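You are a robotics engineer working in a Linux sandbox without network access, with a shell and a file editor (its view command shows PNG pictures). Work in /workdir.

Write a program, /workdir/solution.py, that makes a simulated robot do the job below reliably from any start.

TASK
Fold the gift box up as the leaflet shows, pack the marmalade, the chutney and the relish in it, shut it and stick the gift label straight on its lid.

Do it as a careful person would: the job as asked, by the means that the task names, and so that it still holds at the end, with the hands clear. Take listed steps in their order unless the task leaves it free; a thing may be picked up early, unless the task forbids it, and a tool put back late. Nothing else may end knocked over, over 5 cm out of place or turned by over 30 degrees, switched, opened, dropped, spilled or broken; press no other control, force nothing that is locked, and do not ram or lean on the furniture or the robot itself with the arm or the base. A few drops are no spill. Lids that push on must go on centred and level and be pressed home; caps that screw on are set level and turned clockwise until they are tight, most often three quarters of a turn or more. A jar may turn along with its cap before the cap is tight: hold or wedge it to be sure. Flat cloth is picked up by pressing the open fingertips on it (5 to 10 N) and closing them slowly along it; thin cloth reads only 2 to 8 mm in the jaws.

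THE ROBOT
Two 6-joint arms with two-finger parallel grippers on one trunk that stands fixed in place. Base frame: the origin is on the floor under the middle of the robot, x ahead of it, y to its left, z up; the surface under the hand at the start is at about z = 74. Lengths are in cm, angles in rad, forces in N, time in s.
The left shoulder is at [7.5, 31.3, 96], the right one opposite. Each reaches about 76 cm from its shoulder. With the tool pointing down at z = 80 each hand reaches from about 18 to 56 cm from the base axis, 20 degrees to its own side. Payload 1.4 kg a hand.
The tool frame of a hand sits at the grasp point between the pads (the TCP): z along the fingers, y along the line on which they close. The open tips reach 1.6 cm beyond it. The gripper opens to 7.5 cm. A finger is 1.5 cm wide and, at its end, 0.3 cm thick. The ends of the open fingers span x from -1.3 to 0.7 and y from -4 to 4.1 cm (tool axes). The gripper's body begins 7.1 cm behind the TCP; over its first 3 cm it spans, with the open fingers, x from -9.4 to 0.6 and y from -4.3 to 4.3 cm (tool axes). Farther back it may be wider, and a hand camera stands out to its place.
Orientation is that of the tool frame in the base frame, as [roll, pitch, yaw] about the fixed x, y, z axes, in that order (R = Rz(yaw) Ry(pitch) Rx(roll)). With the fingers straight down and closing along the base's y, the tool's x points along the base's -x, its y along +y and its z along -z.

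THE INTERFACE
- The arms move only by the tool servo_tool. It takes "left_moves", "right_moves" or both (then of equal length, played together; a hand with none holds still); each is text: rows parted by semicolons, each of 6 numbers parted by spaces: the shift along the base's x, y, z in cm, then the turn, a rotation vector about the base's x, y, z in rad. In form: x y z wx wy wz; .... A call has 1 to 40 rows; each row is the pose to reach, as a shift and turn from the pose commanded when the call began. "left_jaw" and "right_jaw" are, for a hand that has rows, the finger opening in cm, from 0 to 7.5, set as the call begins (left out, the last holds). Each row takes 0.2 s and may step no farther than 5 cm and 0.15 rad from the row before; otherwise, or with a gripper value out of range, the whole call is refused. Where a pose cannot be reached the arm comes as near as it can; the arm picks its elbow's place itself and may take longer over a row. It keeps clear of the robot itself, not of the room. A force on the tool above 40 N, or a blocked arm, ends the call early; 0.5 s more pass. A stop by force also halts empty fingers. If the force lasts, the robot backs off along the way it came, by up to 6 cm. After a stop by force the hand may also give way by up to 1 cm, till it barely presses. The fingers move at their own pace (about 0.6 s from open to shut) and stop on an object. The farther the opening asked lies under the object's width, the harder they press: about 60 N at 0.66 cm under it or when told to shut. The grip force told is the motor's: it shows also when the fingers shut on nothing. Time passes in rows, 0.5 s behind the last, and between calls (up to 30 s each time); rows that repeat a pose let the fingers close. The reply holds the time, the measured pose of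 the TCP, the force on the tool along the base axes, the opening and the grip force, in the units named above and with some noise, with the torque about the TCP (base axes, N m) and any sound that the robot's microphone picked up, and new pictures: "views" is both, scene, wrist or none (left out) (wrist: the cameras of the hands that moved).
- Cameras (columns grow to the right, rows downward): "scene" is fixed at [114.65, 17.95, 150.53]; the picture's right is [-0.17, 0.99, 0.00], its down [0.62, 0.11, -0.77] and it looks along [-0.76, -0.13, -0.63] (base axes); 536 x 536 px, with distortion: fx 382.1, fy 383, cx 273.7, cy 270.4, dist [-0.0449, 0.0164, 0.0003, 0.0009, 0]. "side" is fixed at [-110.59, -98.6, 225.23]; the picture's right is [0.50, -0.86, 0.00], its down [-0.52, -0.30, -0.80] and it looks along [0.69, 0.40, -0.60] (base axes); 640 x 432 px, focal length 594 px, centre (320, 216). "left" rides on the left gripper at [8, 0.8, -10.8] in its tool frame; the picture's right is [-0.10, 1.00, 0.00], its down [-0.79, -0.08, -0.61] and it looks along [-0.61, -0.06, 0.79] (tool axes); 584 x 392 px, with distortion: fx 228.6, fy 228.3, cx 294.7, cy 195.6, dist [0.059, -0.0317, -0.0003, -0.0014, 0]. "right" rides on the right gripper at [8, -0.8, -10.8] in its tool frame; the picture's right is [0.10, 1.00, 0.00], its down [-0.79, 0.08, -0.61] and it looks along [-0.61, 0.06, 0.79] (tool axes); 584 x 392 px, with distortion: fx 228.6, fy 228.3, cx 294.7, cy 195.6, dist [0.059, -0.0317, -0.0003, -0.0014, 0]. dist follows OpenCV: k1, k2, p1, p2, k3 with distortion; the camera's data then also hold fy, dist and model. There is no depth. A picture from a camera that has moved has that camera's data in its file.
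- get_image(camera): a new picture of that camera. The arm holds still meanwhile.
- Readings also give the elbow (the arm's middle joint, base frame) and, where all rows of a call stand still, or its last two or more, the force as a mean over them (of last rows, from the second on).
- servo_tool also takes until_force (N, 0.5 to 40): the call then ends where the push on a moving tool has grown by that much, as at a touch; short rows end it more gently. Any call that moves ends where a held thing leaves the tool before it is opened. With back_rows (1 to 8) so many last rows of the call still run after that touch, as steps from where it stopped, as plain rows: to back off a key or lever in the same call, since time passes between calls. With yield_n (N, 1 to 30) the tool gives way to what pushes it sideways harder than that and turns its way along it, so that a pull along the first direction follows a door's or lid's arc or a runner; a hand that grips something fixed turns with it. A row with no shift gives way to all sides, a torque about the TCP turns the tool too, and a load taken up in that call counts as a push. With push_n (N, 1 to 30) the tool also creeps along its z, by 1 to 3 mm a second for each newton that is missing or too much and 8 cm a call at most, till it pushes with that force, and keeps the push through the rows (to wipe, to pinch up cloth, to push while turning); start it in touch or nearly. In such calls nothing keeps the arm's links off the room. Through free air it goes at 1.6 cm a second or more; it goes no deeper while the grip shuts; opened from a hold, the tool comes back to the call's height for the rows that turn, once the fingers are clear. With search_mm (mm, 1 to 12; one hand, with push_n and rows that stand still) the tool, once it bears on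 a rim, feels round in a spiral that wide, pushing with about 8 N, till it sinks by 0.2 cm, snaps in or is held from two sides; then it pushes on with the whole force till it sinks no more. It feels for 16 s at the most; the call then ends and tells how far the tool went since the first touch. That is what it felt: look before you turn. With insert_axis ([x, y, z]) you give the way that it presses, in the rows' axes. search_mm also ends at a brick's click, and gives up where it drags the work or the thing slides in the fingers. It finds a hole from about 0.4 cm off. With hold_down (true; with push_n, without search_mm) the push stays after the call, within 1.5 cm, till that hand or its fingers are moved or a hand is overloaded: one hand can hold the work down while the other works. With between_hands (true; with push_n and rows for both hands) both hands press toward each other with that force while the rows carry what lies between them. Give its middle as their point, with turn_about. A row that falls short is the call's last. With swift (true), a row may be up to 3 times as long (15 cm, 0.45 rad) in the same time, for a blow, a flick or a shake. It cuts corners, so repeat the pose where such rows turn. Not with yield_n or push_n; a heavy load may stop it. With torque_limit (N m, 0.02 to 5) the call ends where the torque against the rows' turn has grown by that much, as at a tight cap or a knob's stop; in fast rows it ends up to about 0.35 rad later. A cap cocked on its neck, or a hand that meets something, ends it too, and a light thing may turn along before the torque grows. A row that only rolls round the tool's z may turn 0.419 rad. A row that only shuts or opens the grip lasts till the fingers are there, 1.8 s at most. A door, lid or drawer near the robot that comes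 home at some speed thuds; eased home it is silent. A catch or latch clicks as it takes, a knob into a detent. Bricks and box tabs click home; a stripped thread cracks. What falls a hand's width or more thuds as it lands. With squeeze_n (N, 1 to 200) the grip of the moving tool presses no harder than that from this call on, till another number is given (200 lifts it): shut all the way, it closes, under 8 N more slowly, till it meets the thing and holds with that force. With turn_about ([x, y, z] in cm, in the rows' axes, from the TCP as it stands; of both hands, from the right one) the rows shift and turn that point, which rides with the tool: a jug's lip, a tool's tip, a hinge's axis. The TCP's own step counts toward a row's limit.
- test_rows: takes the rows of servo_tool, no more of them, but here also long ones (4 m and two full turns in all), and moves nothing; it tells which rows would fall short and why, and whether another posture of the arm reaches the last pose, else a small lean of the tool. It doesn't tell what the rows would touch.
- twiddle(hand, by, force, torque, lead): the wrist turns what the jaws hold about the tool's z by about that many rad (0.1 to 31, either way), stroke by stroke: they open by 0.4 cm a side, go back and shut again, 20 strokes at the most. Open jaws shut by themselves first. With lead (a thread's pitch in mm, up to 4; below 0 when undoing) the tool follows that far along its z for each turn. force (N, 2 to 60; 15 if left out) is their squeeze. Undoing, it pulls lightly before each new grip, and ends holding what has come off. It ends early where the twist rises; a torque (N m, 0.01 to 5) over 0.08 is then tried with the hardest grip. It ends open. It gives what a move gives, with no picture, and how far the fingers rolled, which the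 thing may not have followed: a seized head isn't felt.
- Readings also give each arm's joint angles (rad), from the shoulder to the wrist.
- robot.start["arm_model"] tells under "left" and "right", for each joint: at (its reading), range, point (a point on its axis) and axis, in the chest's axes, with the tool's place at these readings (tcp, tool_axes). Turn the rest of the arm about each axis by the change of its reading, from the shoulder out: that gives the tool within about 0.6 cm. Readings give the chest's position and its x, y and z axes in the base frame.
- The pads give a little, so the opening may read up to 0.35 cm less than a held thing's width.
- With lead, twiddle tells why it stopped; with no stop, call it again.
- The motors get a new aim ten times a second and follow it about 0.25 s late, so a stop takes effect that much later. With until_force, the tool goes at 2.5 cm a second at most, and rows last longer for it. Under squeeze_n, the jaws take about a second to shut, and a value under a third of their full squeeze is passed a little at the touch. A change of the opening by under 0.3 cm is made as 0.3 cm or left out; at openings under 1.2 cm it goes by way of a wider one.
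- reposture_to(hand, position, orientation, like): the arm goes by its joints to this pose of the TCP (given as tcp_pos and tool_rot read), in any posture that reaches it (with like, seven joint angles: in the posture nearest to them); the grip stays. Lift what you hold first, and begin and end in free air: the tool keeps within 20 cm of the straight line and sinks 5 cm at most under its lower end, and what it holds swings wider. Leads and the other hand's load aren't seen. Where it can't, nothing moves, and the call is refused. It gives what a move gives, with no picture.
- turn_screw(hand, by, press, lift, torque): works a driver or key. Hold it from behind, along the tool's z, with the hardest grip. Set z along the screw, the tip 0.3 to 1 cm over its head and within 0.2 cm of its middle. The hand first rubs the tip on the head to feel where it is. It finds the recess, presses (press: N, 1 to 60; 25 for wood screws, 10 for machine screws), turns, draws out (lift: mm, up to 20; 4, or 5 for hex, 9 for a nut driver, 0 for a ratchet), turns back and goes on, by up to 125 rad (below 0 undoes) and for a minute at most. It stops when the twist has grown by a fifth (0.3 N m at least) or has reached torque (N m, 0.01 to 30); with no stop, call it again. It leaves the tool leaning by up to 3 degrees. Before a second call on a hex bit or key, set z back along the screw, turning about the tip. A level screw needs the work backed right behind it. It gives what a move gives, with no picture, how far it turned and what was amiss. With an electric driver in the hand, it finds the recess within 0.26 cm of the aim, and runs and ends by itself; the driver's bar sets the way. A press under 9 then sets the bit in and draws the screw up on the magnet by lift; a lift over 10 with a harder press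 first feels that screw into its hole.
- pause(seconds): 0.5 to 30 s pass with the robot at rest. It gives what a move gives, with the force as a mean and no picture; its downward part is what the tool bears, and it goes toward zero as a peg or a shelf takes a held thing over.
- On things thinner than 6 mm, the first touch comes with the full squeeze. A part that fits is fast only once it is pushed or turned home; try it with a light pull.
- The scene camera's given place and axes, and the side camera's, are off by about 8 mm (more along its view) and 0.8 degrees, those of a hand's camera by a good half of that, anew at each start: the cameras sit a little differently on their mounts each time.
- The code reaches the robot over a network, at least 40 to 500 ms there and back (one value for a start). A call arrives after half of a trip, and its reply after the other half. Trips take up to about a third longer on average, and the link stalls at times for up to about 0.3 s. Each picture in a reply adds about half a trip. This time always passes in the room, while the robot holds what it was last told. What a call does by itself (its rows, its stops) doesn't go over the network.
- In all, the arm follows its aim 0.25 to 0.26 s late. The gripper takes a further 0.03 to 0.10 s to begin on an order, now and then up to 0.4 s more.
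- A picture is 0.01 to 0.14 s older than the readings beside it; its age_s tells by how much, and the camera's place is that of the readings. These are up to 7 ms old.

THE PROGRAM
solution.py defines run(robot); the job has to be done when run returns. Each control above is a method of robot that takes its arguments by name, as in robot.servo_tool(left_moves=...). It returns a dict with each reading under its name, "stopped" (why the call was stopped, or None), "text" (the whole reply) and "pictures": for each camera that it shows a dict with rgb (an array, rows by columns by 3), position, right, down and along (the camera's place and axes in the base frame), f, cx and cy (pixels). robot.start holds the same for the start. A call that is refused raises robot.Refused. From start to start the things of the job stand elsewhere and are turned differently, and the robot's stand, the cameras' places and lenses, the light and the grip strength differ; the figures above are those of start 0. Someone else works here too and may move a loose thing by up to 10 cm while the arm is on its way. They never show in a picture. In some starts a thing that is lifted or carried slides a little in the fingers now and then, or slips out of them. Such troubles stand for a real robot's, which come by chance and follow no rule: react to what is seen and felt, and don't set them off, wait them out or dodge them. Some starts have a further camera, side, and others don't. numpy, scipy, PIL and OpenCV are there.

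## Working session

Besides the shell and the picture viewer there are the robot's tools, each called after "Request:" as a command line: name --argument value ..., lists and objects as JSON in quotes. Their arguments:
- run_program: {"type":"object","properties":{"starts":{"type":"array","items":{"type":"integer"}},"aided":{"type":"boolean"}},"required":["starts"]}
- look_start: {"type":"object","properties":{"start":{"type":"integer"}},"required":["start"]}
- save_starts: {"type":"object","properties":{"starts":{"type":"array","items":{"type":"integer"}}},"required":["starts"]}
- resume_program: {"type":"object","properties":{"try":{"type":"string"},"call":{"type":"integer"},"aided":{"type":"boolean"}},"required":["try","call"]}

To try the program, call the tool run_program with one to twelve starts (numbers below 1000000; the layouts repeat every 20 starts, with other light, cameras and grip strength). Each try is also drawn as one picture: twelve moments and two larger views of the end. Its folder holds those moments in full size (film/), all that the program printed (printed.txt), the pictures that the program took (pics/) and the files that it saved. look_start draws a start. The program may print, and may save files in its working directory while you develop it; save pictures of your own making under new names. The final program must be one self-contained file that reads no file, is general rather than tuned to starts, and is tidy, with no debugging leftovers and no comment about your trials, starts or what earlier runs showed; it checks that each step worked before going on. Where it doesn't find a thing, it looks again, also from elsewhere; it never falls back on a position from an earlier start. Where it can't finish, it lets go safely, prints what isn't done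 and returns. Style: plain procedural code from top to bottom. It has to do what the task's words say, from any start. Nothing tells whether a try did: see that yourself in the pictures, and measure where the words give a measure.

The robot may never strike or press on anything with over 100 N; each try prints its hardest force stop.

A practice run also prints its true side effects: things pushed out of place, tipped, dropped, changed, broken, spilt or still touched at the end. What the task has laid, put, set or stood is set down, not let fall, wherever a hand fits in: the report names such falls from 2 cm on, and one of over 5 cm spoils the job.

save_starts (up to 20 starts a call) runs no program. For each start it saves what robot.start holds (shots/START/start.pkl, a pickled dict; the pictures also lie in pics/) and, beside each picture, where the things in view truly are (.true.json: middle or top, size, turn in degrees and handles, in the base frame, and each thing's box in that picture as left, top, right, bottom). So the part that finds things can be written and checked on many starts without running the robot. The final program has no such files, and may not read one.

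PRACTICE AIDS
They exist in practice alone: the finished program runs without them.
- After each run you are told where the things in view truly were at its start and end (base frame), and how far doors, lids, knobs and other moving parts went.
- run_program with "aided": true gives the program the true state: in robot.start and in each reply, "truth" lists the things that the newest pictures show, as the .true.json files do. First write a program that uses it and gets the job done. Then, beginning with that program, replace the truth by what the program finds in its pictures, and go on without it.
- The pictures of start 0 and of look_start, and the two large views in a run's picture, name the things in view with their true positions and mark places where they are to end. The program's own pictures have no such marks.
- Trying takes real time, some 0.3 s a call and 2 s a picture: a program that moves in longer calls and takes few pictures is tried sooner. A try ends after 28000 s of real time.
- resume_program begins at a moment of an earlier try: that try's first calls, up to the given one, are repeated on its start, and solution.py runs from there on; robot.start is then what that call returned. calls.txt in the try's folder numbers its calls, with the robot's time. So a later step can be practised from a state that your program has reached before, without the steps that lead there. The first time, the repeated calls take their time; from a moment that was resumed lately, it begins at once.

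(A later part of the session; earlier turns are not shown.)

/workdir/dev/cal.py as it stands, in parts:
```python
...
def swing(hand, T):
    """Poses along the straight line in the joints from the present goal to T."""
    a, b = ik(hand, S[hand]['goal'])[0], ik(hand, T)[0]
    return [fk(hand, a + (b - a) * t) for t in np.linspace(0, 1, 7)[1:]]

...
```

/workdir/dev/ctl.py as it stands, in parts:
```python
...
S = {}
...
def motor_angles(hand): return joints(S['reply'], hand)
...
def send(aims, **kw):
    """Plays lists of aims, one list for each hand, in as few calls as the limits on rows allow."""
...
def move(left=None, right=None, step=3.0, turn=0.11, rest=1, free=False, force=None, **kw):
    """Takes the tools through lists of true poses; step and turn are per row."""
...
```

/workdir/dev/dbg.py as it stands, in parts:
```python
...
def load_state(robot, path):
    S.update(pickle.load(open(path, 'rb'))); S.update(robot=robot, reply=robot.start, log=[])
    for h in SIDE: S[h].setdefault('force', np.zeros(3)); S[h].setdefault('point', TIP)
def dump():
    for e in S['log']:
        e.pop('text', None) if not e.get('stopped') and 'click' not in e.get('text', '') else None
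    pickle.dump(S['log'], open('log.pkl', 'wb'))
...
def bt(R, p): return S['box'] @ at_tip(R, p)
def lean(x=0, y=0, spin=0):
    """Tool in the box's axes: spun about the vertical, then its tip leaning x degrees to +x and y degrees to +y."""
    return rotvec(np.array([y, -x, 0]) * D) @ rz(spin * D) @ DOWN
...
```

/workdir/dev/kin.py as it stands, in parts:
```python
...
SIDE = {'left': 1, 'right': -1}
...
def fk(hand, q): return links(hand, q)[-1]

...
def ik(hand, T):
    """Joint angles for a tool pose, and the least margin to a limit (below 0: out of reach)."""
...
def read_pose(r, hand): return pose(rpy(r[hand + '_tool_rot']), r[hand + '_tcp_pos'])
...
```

Request:
resume_program --try "runs/006_start6" --call 17 --aided true

```text
start 6: the program ran to its end; ended at 173 s after 75 calls; force stops 0; side effects: jam box is still touched; picture: runs/011_start6/film.png
truly, at the start (base frame, cm): gift box middle [41.3, -3.1, 74.1], turned -89.0 degrees; marmalade middle [39.5, 31.5, 76.7], turned -92.0 degrees; gift box inside top [41.7, -3.0, 74.3], turned -89.0 degrees; chutney middle [47.7, 32.5, 76.7], turned -83.0 degrees; relish middle [55.8, 33.5, 76.7], turned -74.0 degrees; gift label middle [53.3, -37.6, 81.5], turned -80.0 degrees; gift box left inner wall middle [40.9, 17.1, 74.1], turned to 0.0 degrees (shut 90.0, open 0.0); gift box left wall top middle [41.0, 13.6, 74.1], turned to 0.0 degrees (shut 90.0, open 0.0); gift box left front ear middle [32.3, 8.7, 74.1], turned to -0.0 degrees (shut 90.0, open 0.0); gift box left outer wall middle [41.0, 10.0, 74.1], turned to -0.0 degrees (shut 90.0, open 0.0); label feeder middle [57.3, -36.9, 77.7], turned -80.0 degrees; jar tray middle [47.7, 32.5, 74.6], turned -83.0 degrees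; gift box right inner wall middle [41.8, -23.3, 74.1], turned to 0.0 degrees (shut 90.0, open 0.0); gift box left back ear middle [49.8, 9.1, 74.1], turned to 0.0 degrees (shut 90.0, open 0.0); gift box right wall top middle [41.7, -19.7, 74.1], turned to 0.0 degrees (shut 90.0, open 0.0); gift box front wall middle [32.4, -3.3, 74.1], turned to 0.0 degrees (shut 90.0, open 0.0)
truly, at the end (base frame, cm): gift box middle [42.6, -3.5, 74.1], turned -82.0 degrees; marmalade middle [39.5, 31.5, 76.7], turned -92.0 degrees; gift box inside top [43.0, -3.5, 74.3], turned -82.0 degrees; chutney middle [47.7, 32.5, 76.7], turned -83.0 degrees; relish middle [55.8, 33.5, 76.7], turned -74.0 degrees; gift label middle [53.3, -37.6, 81.5], turned -80.0 degrees; gift box left outer wall middle [40.7, 9.5, 74.2], turned to 0.0 degrees (shut 90.0, open 0.0); gift box front wall middle [33.8, -4.8, 74.2], turned to 1.0 degrees (shut 90.0, open 0.0); gift box left back ear middle [49.6, 9.6, 74.2], turned to 0.0 degrees (shut 90.0, open 0.0); gift box left wall top middle [40.2, 13.0, 74.2], turned to -0.0 degrees (shut 90.0, open 0.0); gift box right front ear middle [35.6, -16.6, 74.2], turned to -0.0 degrees (shut 90.0, open 0.0); gift box back wall middle [51.4, -2.3, 74.1], turned to 0.0 degrees (shut 90.0, open 0.0); gift box left inner wall middle [39.7, 16.5, 74.2], turned to -0.0 degrees (shut 90.0, open 0.0); gift box left front ear middle [32.2, 7.1, 74.2], turned to 0.0 degrees (shut 90.0, open 0.0); gift box left lid wing middle [58.5, 10.0, 74.2], turned to 0.0 degrees (shut 90.0, open 0.0); gift box right outer wall middle [44.4, -16.5, 74.2], turned to -0.0 degrees (shut 90.0, open 0.0)
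truly, parts that move: gift box left inner wall turns from 90 (shut) to 0 (open) degrees: 0 at the start, 0 to 0 on the way, -0 at the end; gift box left wall top turns from 90 (shut) to 0 (open) degrees: 0 at the start, 0 to 0 on the way, -0 at the end; gift box left front ear turns from 90 (shut) to 0 (open) degrees: -0 at the start, -0 to -0 on the way, 0 at the end; gift box left outer wall turns from 90 (shut) to 0 (open) degrees: -0 at the start, -0 to -0 on the way, 0 at the end; gift box right inner wall turns from 90 (shut) to 0 (open) degrees: 0 at the start, 0 to 0 on the way, 0 at the end; gift box left back ear turns from 90 (shut) to 0 (open) degrees: 0 at the start, 0 to 0 on the way, 0 at the end; gift box right wall top turns from 90 (shut) to 0 (open) degrees: 0 at the start, 0 to 0 on the way, 0 at the end; gift box front wall turns from 90 (shut) to 0 (open) degrees: 0 at the start, 0 to 1.1 on the way, 1 at the end
0 18 2 [-12.87   0.51] [-11.7    0.97] [-11.2    0.83] [-9.26  2.84] up -0.0 rest -0.0 ['box(-0.2', '1.1', '0.1', '2', 't0)']
0 10 2 [-13.     0.42] [-11.78   0.6 ] [-11.78   0.46] [-9.61  2.47] up 0.2 rest 0.2 ['box(0.2', '1.0', '0.1', '4', 't0)']
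0 25 2 [-12.84   0.6 ] [-11.8    1.02] [-11.4    0.83] [-9.75  2.82] up 0.0 rest 0.0 ['box(0.2', '1.0', '0.1', '4', 't0)']
7.5 8 2 [-12.97   0.28] [-11.41   0.38] [-11.41   0.44] [-9.21  2.14] up 0.9 rest 0.9 ['box(0.6', '0.9', '0.1', '6', 't0)']
7.5 15 2 [-12.98   0.38] [-11.65   0.46] [-11.07   0.53] [-8.88  2.4 ] up 1.1 rest 1.1 ['box(1.2', '0.7', '0.1', '9', 't0)']
7.5 25 2 [-12.92   0.47] [-11.71   0.83] [-10.96   0.74] [-8.97  2.71] up 1.0 rest 1.0 ['box(1.2', '0.7', '0.1', '9', 't0)']
2 30 2 [-12.9    0.53] [-11.86   0.91] [-11.47   0.7 ] [-9.96  2.75] up 1.0 rest 1.0 ['box(1.2', '0.7', '0.1', '9', 't0)']
0 18 4 [-12.89   0.51] [-11.95   0.84] [-11.34   0.6 ] [-9.42  2.59] up 1.0 rest 1.0 ['box(1.2', '0.7', '0.1', '9', 't0)']
7.5 15 4 [-13.05   0.37] [-12.76   0.42] [-12.64   0.43] [-10.19   2.32] up 1.0 rest 1.0 ['box(1.2', '0.7', '0.1', '9', 't0)']
```

```bash
cd /workdir; cat > dev/e5.py <<'E'
def run(robot):
    load_state(robot, '/workdir/runs/006_start6/cal.pkl')
    out = []
    try:
        for P in ([(lean(10, -15, 0), [3, 12, 8]), (lean(15, 0, 90), [-12, -8, 6])], [(lean(0, 0, 0), [-8, 26, 10]), (lean(35, 20, 0), [6, -10, 8])]):
            move(left=swing('left', bt(*P[0])), right=swing('right', bt(*P[1])))
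            q0 = {h: S[h]['want'].copy() for h in SIDE}; res = []
            seq = [-3, 0] + list(np.arange(.3, 1.6, .3)) + list(np.arange(1.2, -3.1, -.3)) + list(np.arange(-2.7, 1, .3)) + [.9, .9, .9]
            for d in seq:
                r = send({h: [fk(h, q0[h] + d * D * np.array([.5, 1, -1, 1, 1, 1]))] * 2 for h in SIDE})
                res.append(np.r_[d, [(ik(h, read_pose(r, h))[0] - q0[h]) / D for h in SIDE][0], (motor_angles('right') - q0['right']) / D, (motor_angles('left') - q0['left']) / D])
            for d in (8, 0, -8, 0):
                for n in (1, 8):
                    r = send({h: [fk(h, q0[h] + (d * t + (1 - t) * res[-1][0]) * D * np.array([.5, .5, -1, 1, 1, 1])) for t in list(np.linspace(0, 1, n + 1)[1:]) + [1]] for h in SIDE})
                    res.append(np.r_[d, np.zeros(6), (motor_angles('right') - q0['right']) / D, (motor_angles('left') - q0['left']) / D]); break
            out.append((q0, np.array(res)))
        pickle.dump(out, open('hyst.pkl', 'wb'))
        print([S[h][k] / D for h in SIDE for k in ('drag', 'bias')])
    finally:
        dump()
E
./mk dev/e5.py
```

```text
(no output)
```

Request:
resume_program --try "runs/006_start6" --call 17

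```text
start 6: the program ran to its end; ended at 162 s after 86 calls; force stops 0; side effects: none; picture: runs/012_start6/film.png
truly, at the start (base frame, cm): gift box middle [41.3, -3.1, 74.1], turned -89.0 degrees; marmalade middle [39.5, 31.5, 76.7], turned -92.0 degrees; gift box inside top [41.7, -3.0, 74.3], turned -89.0 degrees; chutney middle [47.7, 32.5, 76.7], turned -83.0 degrees; relish middle [55.8, 33.5, 76.7], turned -74.0 degrees; gift label middle [53.3, -37.6, 81.5], turned -80.0 degrees; gift box left inner wall middle [40.9, 17.1, 74.1], turned to 0.0 degrees (shut 90.0, open 0.0); gift box left wall top middle [41.0, 13.6, 74.1], turned to 0.0 degrees (shut 90.0, open 0.0); gift box left front ear middle [32.3, 8.7, 74.1], turned to -0.0 degrees (shut 90.0, open 0.0); gift box left outer wall middle [41.0, 10.0, 74.1], turned to -0.0 degrees (shut 90.0, open 0.0); label feeder middle [57.3, -36.9, 77.7], turned -80.0 degrees; jar tray middle [47.7, 32.5, 74.6], turned -83.0 degrees; gift box right inner wall middle [41.8, -23.3, 74.1], turned to 0.0 degrees (shut 90.0, open 0.0); gift box left back ear middle [49.8, 9.1, 74.1], turned to 0.0 degrees (shut 90.0, open 0.0); gift box right wall top middle [41.7, -19.7, 74.1], turned to 0.0 degrees (shut 90.0, open 0.0); gift box front wall middle [32.4, -3.3, 74.1], turned to 0.0 degrees (shut 90.0, open 0.0)
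truly, at the end (base frame, cm): gift box middle [41.3, -3.1, 74.1], turned -89.0 degrees; marmalade middle [39.5, 31.5, 76.7], turned -92.0 degrees; gift box inside top [41.7, -3.0, 74.3], turned -89.0 degrees; chutney middle [47.7, 32.5, 76.7], turned -83.0 degrees; relish middle [55.8, 33.5, 76.7], turned -74.0 degrees; gift label middle [53.3, -37.6, 81.5], turned -80.0 degrees; gift box right back ear middle [50.3, -14.9, 74.1], turned to 0.0 degrees (shut 90.0, open 0.0); gift box right outer wall middle [41.6, -16.2, 74.1], turned to -0.0 degrees (shut 90.0, open 0.0); gift box right wall top middle [41.7, -19.7, 74.1], turned to 0.0 degrees (shut 90.0, open 0.0); gift box back wall middle [50.2, -2.9, 74.1], turned to -0.0 degrees (shut 90.0, open 0.0); gift box right inner wall middle [41.8, -23.3, 74.1], turned to 0.0 degrees (shut 90.0, open 0.0); gift box left inner wall middle [40.9, 17.1, 74.1], turned to 0.0 degrees (shut 90.0, open 0.0); gift box right lid wing middle [59.2, -13.8, 74.1], turned to 0.0 degrees (shut 90.0, open 0.0); gift box left wall top middle [41.0, 13.6, 74.1], turned to 0.0 degrees (shut 90.0, open 0.0); gift box right front ear middle [32.8, -15.2, 74.1], turned to -0.0 degrees (shut 90.0, open 0.0); gift box left front ear middle [32.3, 8.7, 74.1], turned to -0.0 degrees (shut 90.0, open 0.0)
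truly, parts that move: gift box left inner wall turns from 90 (shut) to 0 (open) degrees: 0 at the start, 0 to 0 on the way, 0 at the end; gift box left wall top turns from 90 (shut) to 0 (open) degrees: 0 at the start, 0 to 0 on the way, 0 at the end; gift box left front ear turns from 90 (shut) to 0 (open) degrees: -0 at the start, -0 to -0 on the way, -0 at the end; gift box left outer wall turns from 90 (shut) to 0 (open) degrees: -0 at the start, -0 to -0 on the way, -0 at the end; gift box right inner wall turns from 90 (shut) to 0 (open) degrees: 0 at the start, 0 to 0 on the way, 0 at the end; gift box left back ear turns from 90 (shut) to 0 (open) degrees: 0 at the start, 0 to 0 on the way, 0 at the end; gift box right wall top turns from 90 (shut) to 0 (open) degrees: 0 at the start, 0 to 0 on the way, 0 at the end; gift box front wall turns from 90 (shut) to 0 (open) degrees: 0 at the start, 0 to 0 on the way, 0 at the end
[array([0.35, 1.1 , 1.04, 1.03, 1.14, 1.11]), array([-0.01, -0.11, -0.27,  0.08, -0.28, -0.1 ]), array([0.36, 1.16, 1.  , 0.93, 0.96, 0.93]), array([-0.02, -0.12, -0.22,  0.1 , -0.18, -0.08])]
```

```bash
cd /workdir; ls dev runs; cat mk; cat dev/kin.py dev/ctl.py
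```

```text
dev:
base.py
cal.py
cal1.pkl
ctl.py
dbg.py
e1.py
e2.py
e3.py
e4.py
e5.py
kin.py
mont.py
t1.py
t2.py
t3.py
t4.py
t5.py
tools.py
vis.py

runs:
002_start0
003_start0
003_start11
004_start7
005_start7
006_start6
007_start6
008_start6
009_start6
010_start6
011_start6
012_start6
#!/bin/bash
cd /workdir; cat dev/kin.py dev/vis.py dev/ctl.py dev/cal.py dev/dbg.py "$@" > solution.py; python3 -c "import solution"
import numpy as np
import cv2
from scipy.spatial.transform import Rotation as Rot
from scipy.optimize import least_squares

np.set_printoptions(precision=2, suppress=True, linewidth=160)
SIDE = {'left': 1, 'right': -1}
D = np.pi / 180

def rotvec(v): return cv2.Rodrigues(np.asarray(v, float))[0]
def logrot(R): return Rot.from_matrix(R).as_rotvec()
def rpy(a): return Rot.from_euler('xyz', a).as_matrix()
def rx(a): return rotvec([a, 0, 0])
def ry(a): return rotvec([0, a, 0])
def rz(a): return rotvec([0, 0, a])
def unit(v): return np.asarray(v, float) / np.linalg.norm(v)
def wrap(a): return (a + np.pi) % (2 * np.pi) - np.pi
def pose(R, p):
    T = np.eye(4); T[:3, :3] = R; T[:3, 3] = p; return T
def inv(T): return pose(T[:3, :3].T, -T[:3, :3].T @ T[:3, 3])
def apply(T, p): return np.asarray(p, float) @ T[:3, :3].T + T[:3, 3]

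DOWN = np.diag([-1., 1., -1.])
Q_LO = np.array([-2.583, -1.536, 0.035, -1.536, 0.035, -2.059])
Q_HI = np.array([3.019, 2.059, 3.054, 1.536, 3.107, 2.059])

def links(hand, q):
    """Frames of the six joints and of the tool; each joint turns about AXES[j] in its frame."""
    s = SIDE[hand]
    T1 = pose(rz(-s * q[0]), [6, 30 * s, 96])
    T2 = T1 @ pose(ry(q[1]), [2, 0, 0])
    T3 = T2 @ pose(ry(q[2] - np.pi / 2), [0, 0, 26.4])
    T4 = T3 @ pose(ry(q[3]), [24.5, 0, 6])
    T5 = T4 @ pose(rz(s * (q[4] - np.pi / 2)), [7.4, 0, 0])
    T6 = T5 @ pose(rx(-s * q[5]), [0, 0, 0])
    return [T1, T2, T3, T4, T5, T6, T6 @ pose(ry(np.pi / 2), [16.63, 0, -4.4])]

def fk(hand, q): return links(hand, q)[-1]

def jac(hand, q):
    s = SIDE[hand]; L = links(hand, q); J = np.zeros((6, 6))
    for j, a in enumerate([(0, 0, -s), (0, 1, 0), (0, 1, 0), (0, 1, 0), (0, 0, s), (-s, 0, 0)]):
        w = L[j][:3, :3] @ a
        J[:3, j] = np.cross(w, L[6][:3, 3] - L[j][:3, 3]); J[3:, j] = w
    return J

def ik(hand, T):
    """Joint angles for a tool pose, and the least margin to a limit (below 0: out of reach)."""
    s = SIDE[hand]
    W = apply(T, [-4.4, 0, -16.63]) - [6, 30 * s, 96]
    yaw = np.arctan2(W[1], W[0])
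    R = rz(-yaw) @ T[:3, :3] @ ry(-np.pi / 2)
    pitch = np.arctan2(-R[2, 0], R[0, 0])
    if pitch < -np.pi / 2: pitch += 2 * np.pi
    side = np.arcsin(np.clip(R[1, 0], -1, 1))
    M = rz(-side) @ ry(-pitch) @ R
    roll = np.arctan2(M[2, 1], M[1, 1])
    r = np.hypot(W[0], W[1]) - 2 - 7.4 * np.cos(pitch); h = W[2] + 7.4 * np.sin(pitch)
    a, b, d = 26.4, np.hypot(24.5, 6), np.hypot(r, h)
    bend = np.arccos(np.clip((d * d - a * a - b * b) / (2 * a * b), -1, 1))
    q2 = np.arctan2(r, h) - np.arctan2(b * np.sin(bend), a + b * np.cos(bend))
    q3 = bend + np.arctan2(6, 24.5)
    q = np.array([-s * yaw, q2, q3, pitch - q2 - q3 + np.pi / 2, np.pi / 2 + s * side, -s * roll])
    margin = min((q - Q_LO).min(), (Q_HI - q).min(), (a + b - d) / 10)
    return q, margin

def joints(r, hand): return np.delete(np.array(r[hand + '_joint angles']), 2)
def read_pose(r, hand): return pose(rpy(r[hand + '_tool_rot']), r[hand + '_tcp_pos'])
def cam_pose(p): return pose(np.array([p['right'], p['down'], p['along']]).T, p['position'])
def cam_k(p): return np.array([[p['f'], 0, p['cx']], [0, p.get('fy', p['f']), p['cy']], [0, 0, 1.]]), np.array(p.get('dist', np.zeros(5)), float)
def project(p, C, X):
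    K, dist = cam_k(p)
    c = apply(inv(C), np.reshape(X, (-1, 3)))
    z = np.maximum(c[:, 2], 1e-3)
    x, y = c[:, 0] / z, c[:, 1] / z
    r2 = np.minimum(x * x + y * y, 2.6)
    k = 1 + dist[0] * r2 + dist[1] * r2 ** 2 + dist[4] * r2 ** 3
    u = x * k + 2 * dist[2] * x * y + dist[3] * (r2 + 2 * x * x)
    v = y * k + dist[2] * (r2 + 2 * y * y) + 2 * dist[3] * x * y
    return np.c_[K[0, 0] * u + K[0, 2], K[1, 1] * v + K[1, 2]]
def rays(p, C, uv):
    K, dist = cam_k(p)
    n = cv2.undistortPointsIter(np.reshape(uv, (-1, 1, 2)).astype(float), K, dist, None, None, (3, 30, 1e-8))[:, 0]
    return np.c_[n, np.ones(len(n))] @ C[:3, :3].T
def on_plane(p, C, uv, z):
    d = rays(p, C, uv)
    return C[:3, 3] + d * ((z - C[2, 3]) / d[:, 2:3])
TABLE = 74.0
AXES = {h: [(0, 0, -s), (0, 1, 0), (0, 1, 0), (0, 1, 0), (0, 0, s), (-s, 0, 0)] for h, s in SIDE.items()}
MASSES = [(1, 1.24, [0, 0, 13.2]), (2, 0.85, [12.2, 0, 5.4]), (3, 0.46, [5.8, 0, 3]), (4, 0.35, [3.5, 0, 0]), (5, 0.75, [9, 0, 0])]
FLEX = np.array([0, 0.09, 0.06, 0.45, 0.3, 0]) * D
DRAG = np.array([0.35, 1.15, 1.05, 0.85, 0.95, 0.87]) * D
STIFF = np.array([80., 80, 80, 10, 10, 10]) * 100
TIP = np.array([0, 0, 1.6])
S = {}

class Trouble(Exception): pass

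def other(hand): return 'left' if hand == 'right' else 'right'

def gravity(hand, q):
    L = links(hand, q); t = np.zeros(6)
    for k, m, c in MASSES:
        P = apply(L[k], c)
        for j in range(1, k + 1):
            w, d = L[j][:3, :3] @ AXES[hand][j], P - L[j][:3, 3]
            t[j] += 0.0981 * m * (d[0] * w[1] - d[1] * w[0])
    return t

def bend(hand, q): return S[hand]['offset'] + S[hand]['flex'] * gravity(hand, q)
def motor_angles(hand): return joints(S['reply'], hand)
def where(hand):
    q = motor_angles(hand)
    return fk(hand, q + bend(hand, q))
def tip(hand): return apply(where(hand), TIP)
def at_tip(R, p, point=TIP): return pose(R, np.asarray(p, float) - R @ point)

def drag(hand, q):
    d = S[hand]['drag'].copy()
    d[1] *= 0.28 + 0.1 * abs(gravity(hand, q)[1])
    return d

def begin(robot):
    S.update(robot=robot, reply=robot.start, log=[])
    for h in SIDE:
        q = motor_angles(h)
        S[h] = dict(offset=np.zeros(6), flex=FLEX.copy(), mount=inv(read_pose(robot.start, h)) @ cam_pose(robot.start['pictures'][h]),
                    drag=DRAG.copy(), bias=np.zeros(6), way=np.zeros(6), want=q, aim=read_pose(robot.start, h), jaw=7.5, force=np.zeros(3), point=TIP)
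        S[h]['goal'] = where(h)

def record(r, **kw):
    e = {k: v for k, v in r.items() if k != 'pictures'}
    e['pictures'] = {c: dict(p) for c, p in r.get('pictures', {}).items()}
    e['args'] = kw; e['arm'] = {h: {k: np.copy(v) for k, v in S[h].items()} for h in SIDE}; e['box'] = S.get('box')
    S['log'].append(e)

def anchor(hand, T=None):
    """Gives the arm an absolute aim, so that later rows start from a known pose."""
    A = S[hand]
    q = motor_angles(hand)
    if T is not None:
        q = ik(hand, T)[0]; q = q - bend(hand, q)
    T = fk(hand, q)
    r = S['robot'].reposture_to(hand=hand, position=T[:3, 3].tolist(), orientation=Rot.from_matrix(T[:3, :3]).as_euler('xyz').tolist(), like=np.insert(q, 2, 0).tolist())
    S['reply'] = r
    A.update(aim=T, want=q, way=np.zeros(6), goal=fk(hand, q + bend(hand, q)))
    record(r, anchor=hand)

def between(A, B, t):
    return at_tip(rotvec(t * logrot(B[:3, :3] @ A[:3, :3].T)) @ A[:3, :3], (1 - t) * apply(A, TIP) + t * apply(B, TIP))

def apart(A, B): return np.linalg.norm(apply(A, TIP) - apply(B, TIP)), np.linalg.norm(logrot(B[:3, :3] @ A[:3, :3].T))

def aim_for(hand, T, force):
    """The pose to command so that the tool truly comes to T against the joints' friction and pushes with force."""
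    A = S[hand]
    q, margin = ik(hand, T)
    if margin < 0: print('!! out of reach', hand, T[:3, 3], q)
    q = q - bend(hand, q)
    A['way'] = np.clip(A['way'] + (q - A['want']) / (0.15 * D), -1, 1)
    A['want'], A['goal'], A['force'] = q, T, force
    J = jac(hand, q)
    push = (J[:3].T @ force + J[3:].T @ np.cross(T[:3, :3] @ A['point'], force)) / STIFF
    return fk(hand, np.clip(q + push + A['way'] * drag(hand, q) + A['bias'], Q_LO + 0.005, Q_HI - 0.005))

def send(aims, **kw):
    """Plays lists of aims, one list for each hand, in as few calls as the limits on rows allow."""
    rows = {h: [] for h in aims}
    for i in range(len(next(iter(aims.values())))):
        last = {h: rows[h][-1] if rows[h] else S[h]['aim'] for h in aims}
        n = max(int(max(d / 4.6, a / 0.145)) + 1 for d, a in (apart(last[h], aims[h][i]) for h in aims))
        for h in aims: rows[h] += [between(last[h], aims[h][i], (k + 1) / n) for k in range(n)]
    n = len(next(iter(rows.values())))
    views = kw.pop('views', 'none')
    for i in range(0, n, 40):
        args = dict(kw, views=views if i + 40 >= n else 'none')
        for h in rows:
            C = S[h]['aim']
            args[h + '_moves'] = '; '.join(' '.join('%.5f' % v for v in np.r_[T[:3, 3] - C[:3, 3], logrot(T[:3, :3] @ C[:3, :3].T)]) for T in rows[h][i:i + 40])
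            S[h]['aim'] = rows[h][i:i + 40][-1]
        r = S['reply'] = S['robot'].servo_tool(**args)
        record(r, **args)
        short = [h for h in rows if any(k.startswith(h + ' hand out of reach') for k in r)]
        if r['stopped'] or short:
            print('STOP', r['stopped'], [l for l in r['text'].split('\n') if 'reach' in l])
            raise Trouble('stopped')
    return r

def move(left=None, right=None, step=3.0, turn=0.11, rest=1, free=False, force=None, **kw):
    """Takes the tools through lists of true poses; step and turn are per row."""
    ways = {h: (w if isinstance(w, list) else [w]) for h, w in (('left', left), ('right', right)) if w is not None}
    aims = {h: [] for h in ways}
    before = {h: S[h]['want'] for h in ways}
    for h in ways: S[h]['want'] = motor_angles(h)
    for i in range(max(len(w) for w in ways.values())):
        legs = {h: (S[h]['goal'], w[min(i, len(w) - 1)]) for h, w in ways.items()}
        n = max(int(max(d / step, a / turn) - 1e-6) + 1 for d, a in (apart(*leg) for leg in legs.values()))
        for h, (A, B) in legs.items():
            F = np.zeros(3) if force is None else np.array(force, float)
            aims[h] += [aim_for(h, between(A, B, (k + 1) / n), S[h]['force'] + (F - S[h]['force']) / (n - k)) for k in range(n)]
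    for h in ways:
        aims[h] += aims[h][-1:] * rest
        S[h]['jaw'] = kw.get(h + '_jaw', S[h]['jaw'])
    r = send(aims, **kw)
    if free:
        for h in ways: learn(h, before[h])
    return r

def learn(hand, before):
    """Adapts the friction model to where a move through free air has ended."""
    A = S[hand]
    miss = np.clip(A['want'] - motor_angles(hand), -0.8 * D, 0.8 * D)
    sure = (np.abs(A['way']) == 1) & (A['way'] * (A['want'] - before) > 2 * D)
    A['drag'] += 0.2 * sure * miss * A['way']
    A['bias'] += 0.2 * sure * miss

def lag(hand): return tip(hand) - apply(S[hand]['goal'], TIP)

def tool(yaw=0, pitch=0, roll=0):
    """Tool that leans so that its tip points 'pitch' degrees ahead along the heading 'yaw', rolled about its own axis."""
    return rz(yaw * D) @ ry(-pitch * D) @ DOWN @ rz(roll * D)

def snap(camera):
    r = S['robot'].get_image(camera=camera)
    record(r, cam=camera); S['last'] = r
    return r['pictures'][camera]

def camera(hand): return where(hand) @ S[hand]['mount']
```

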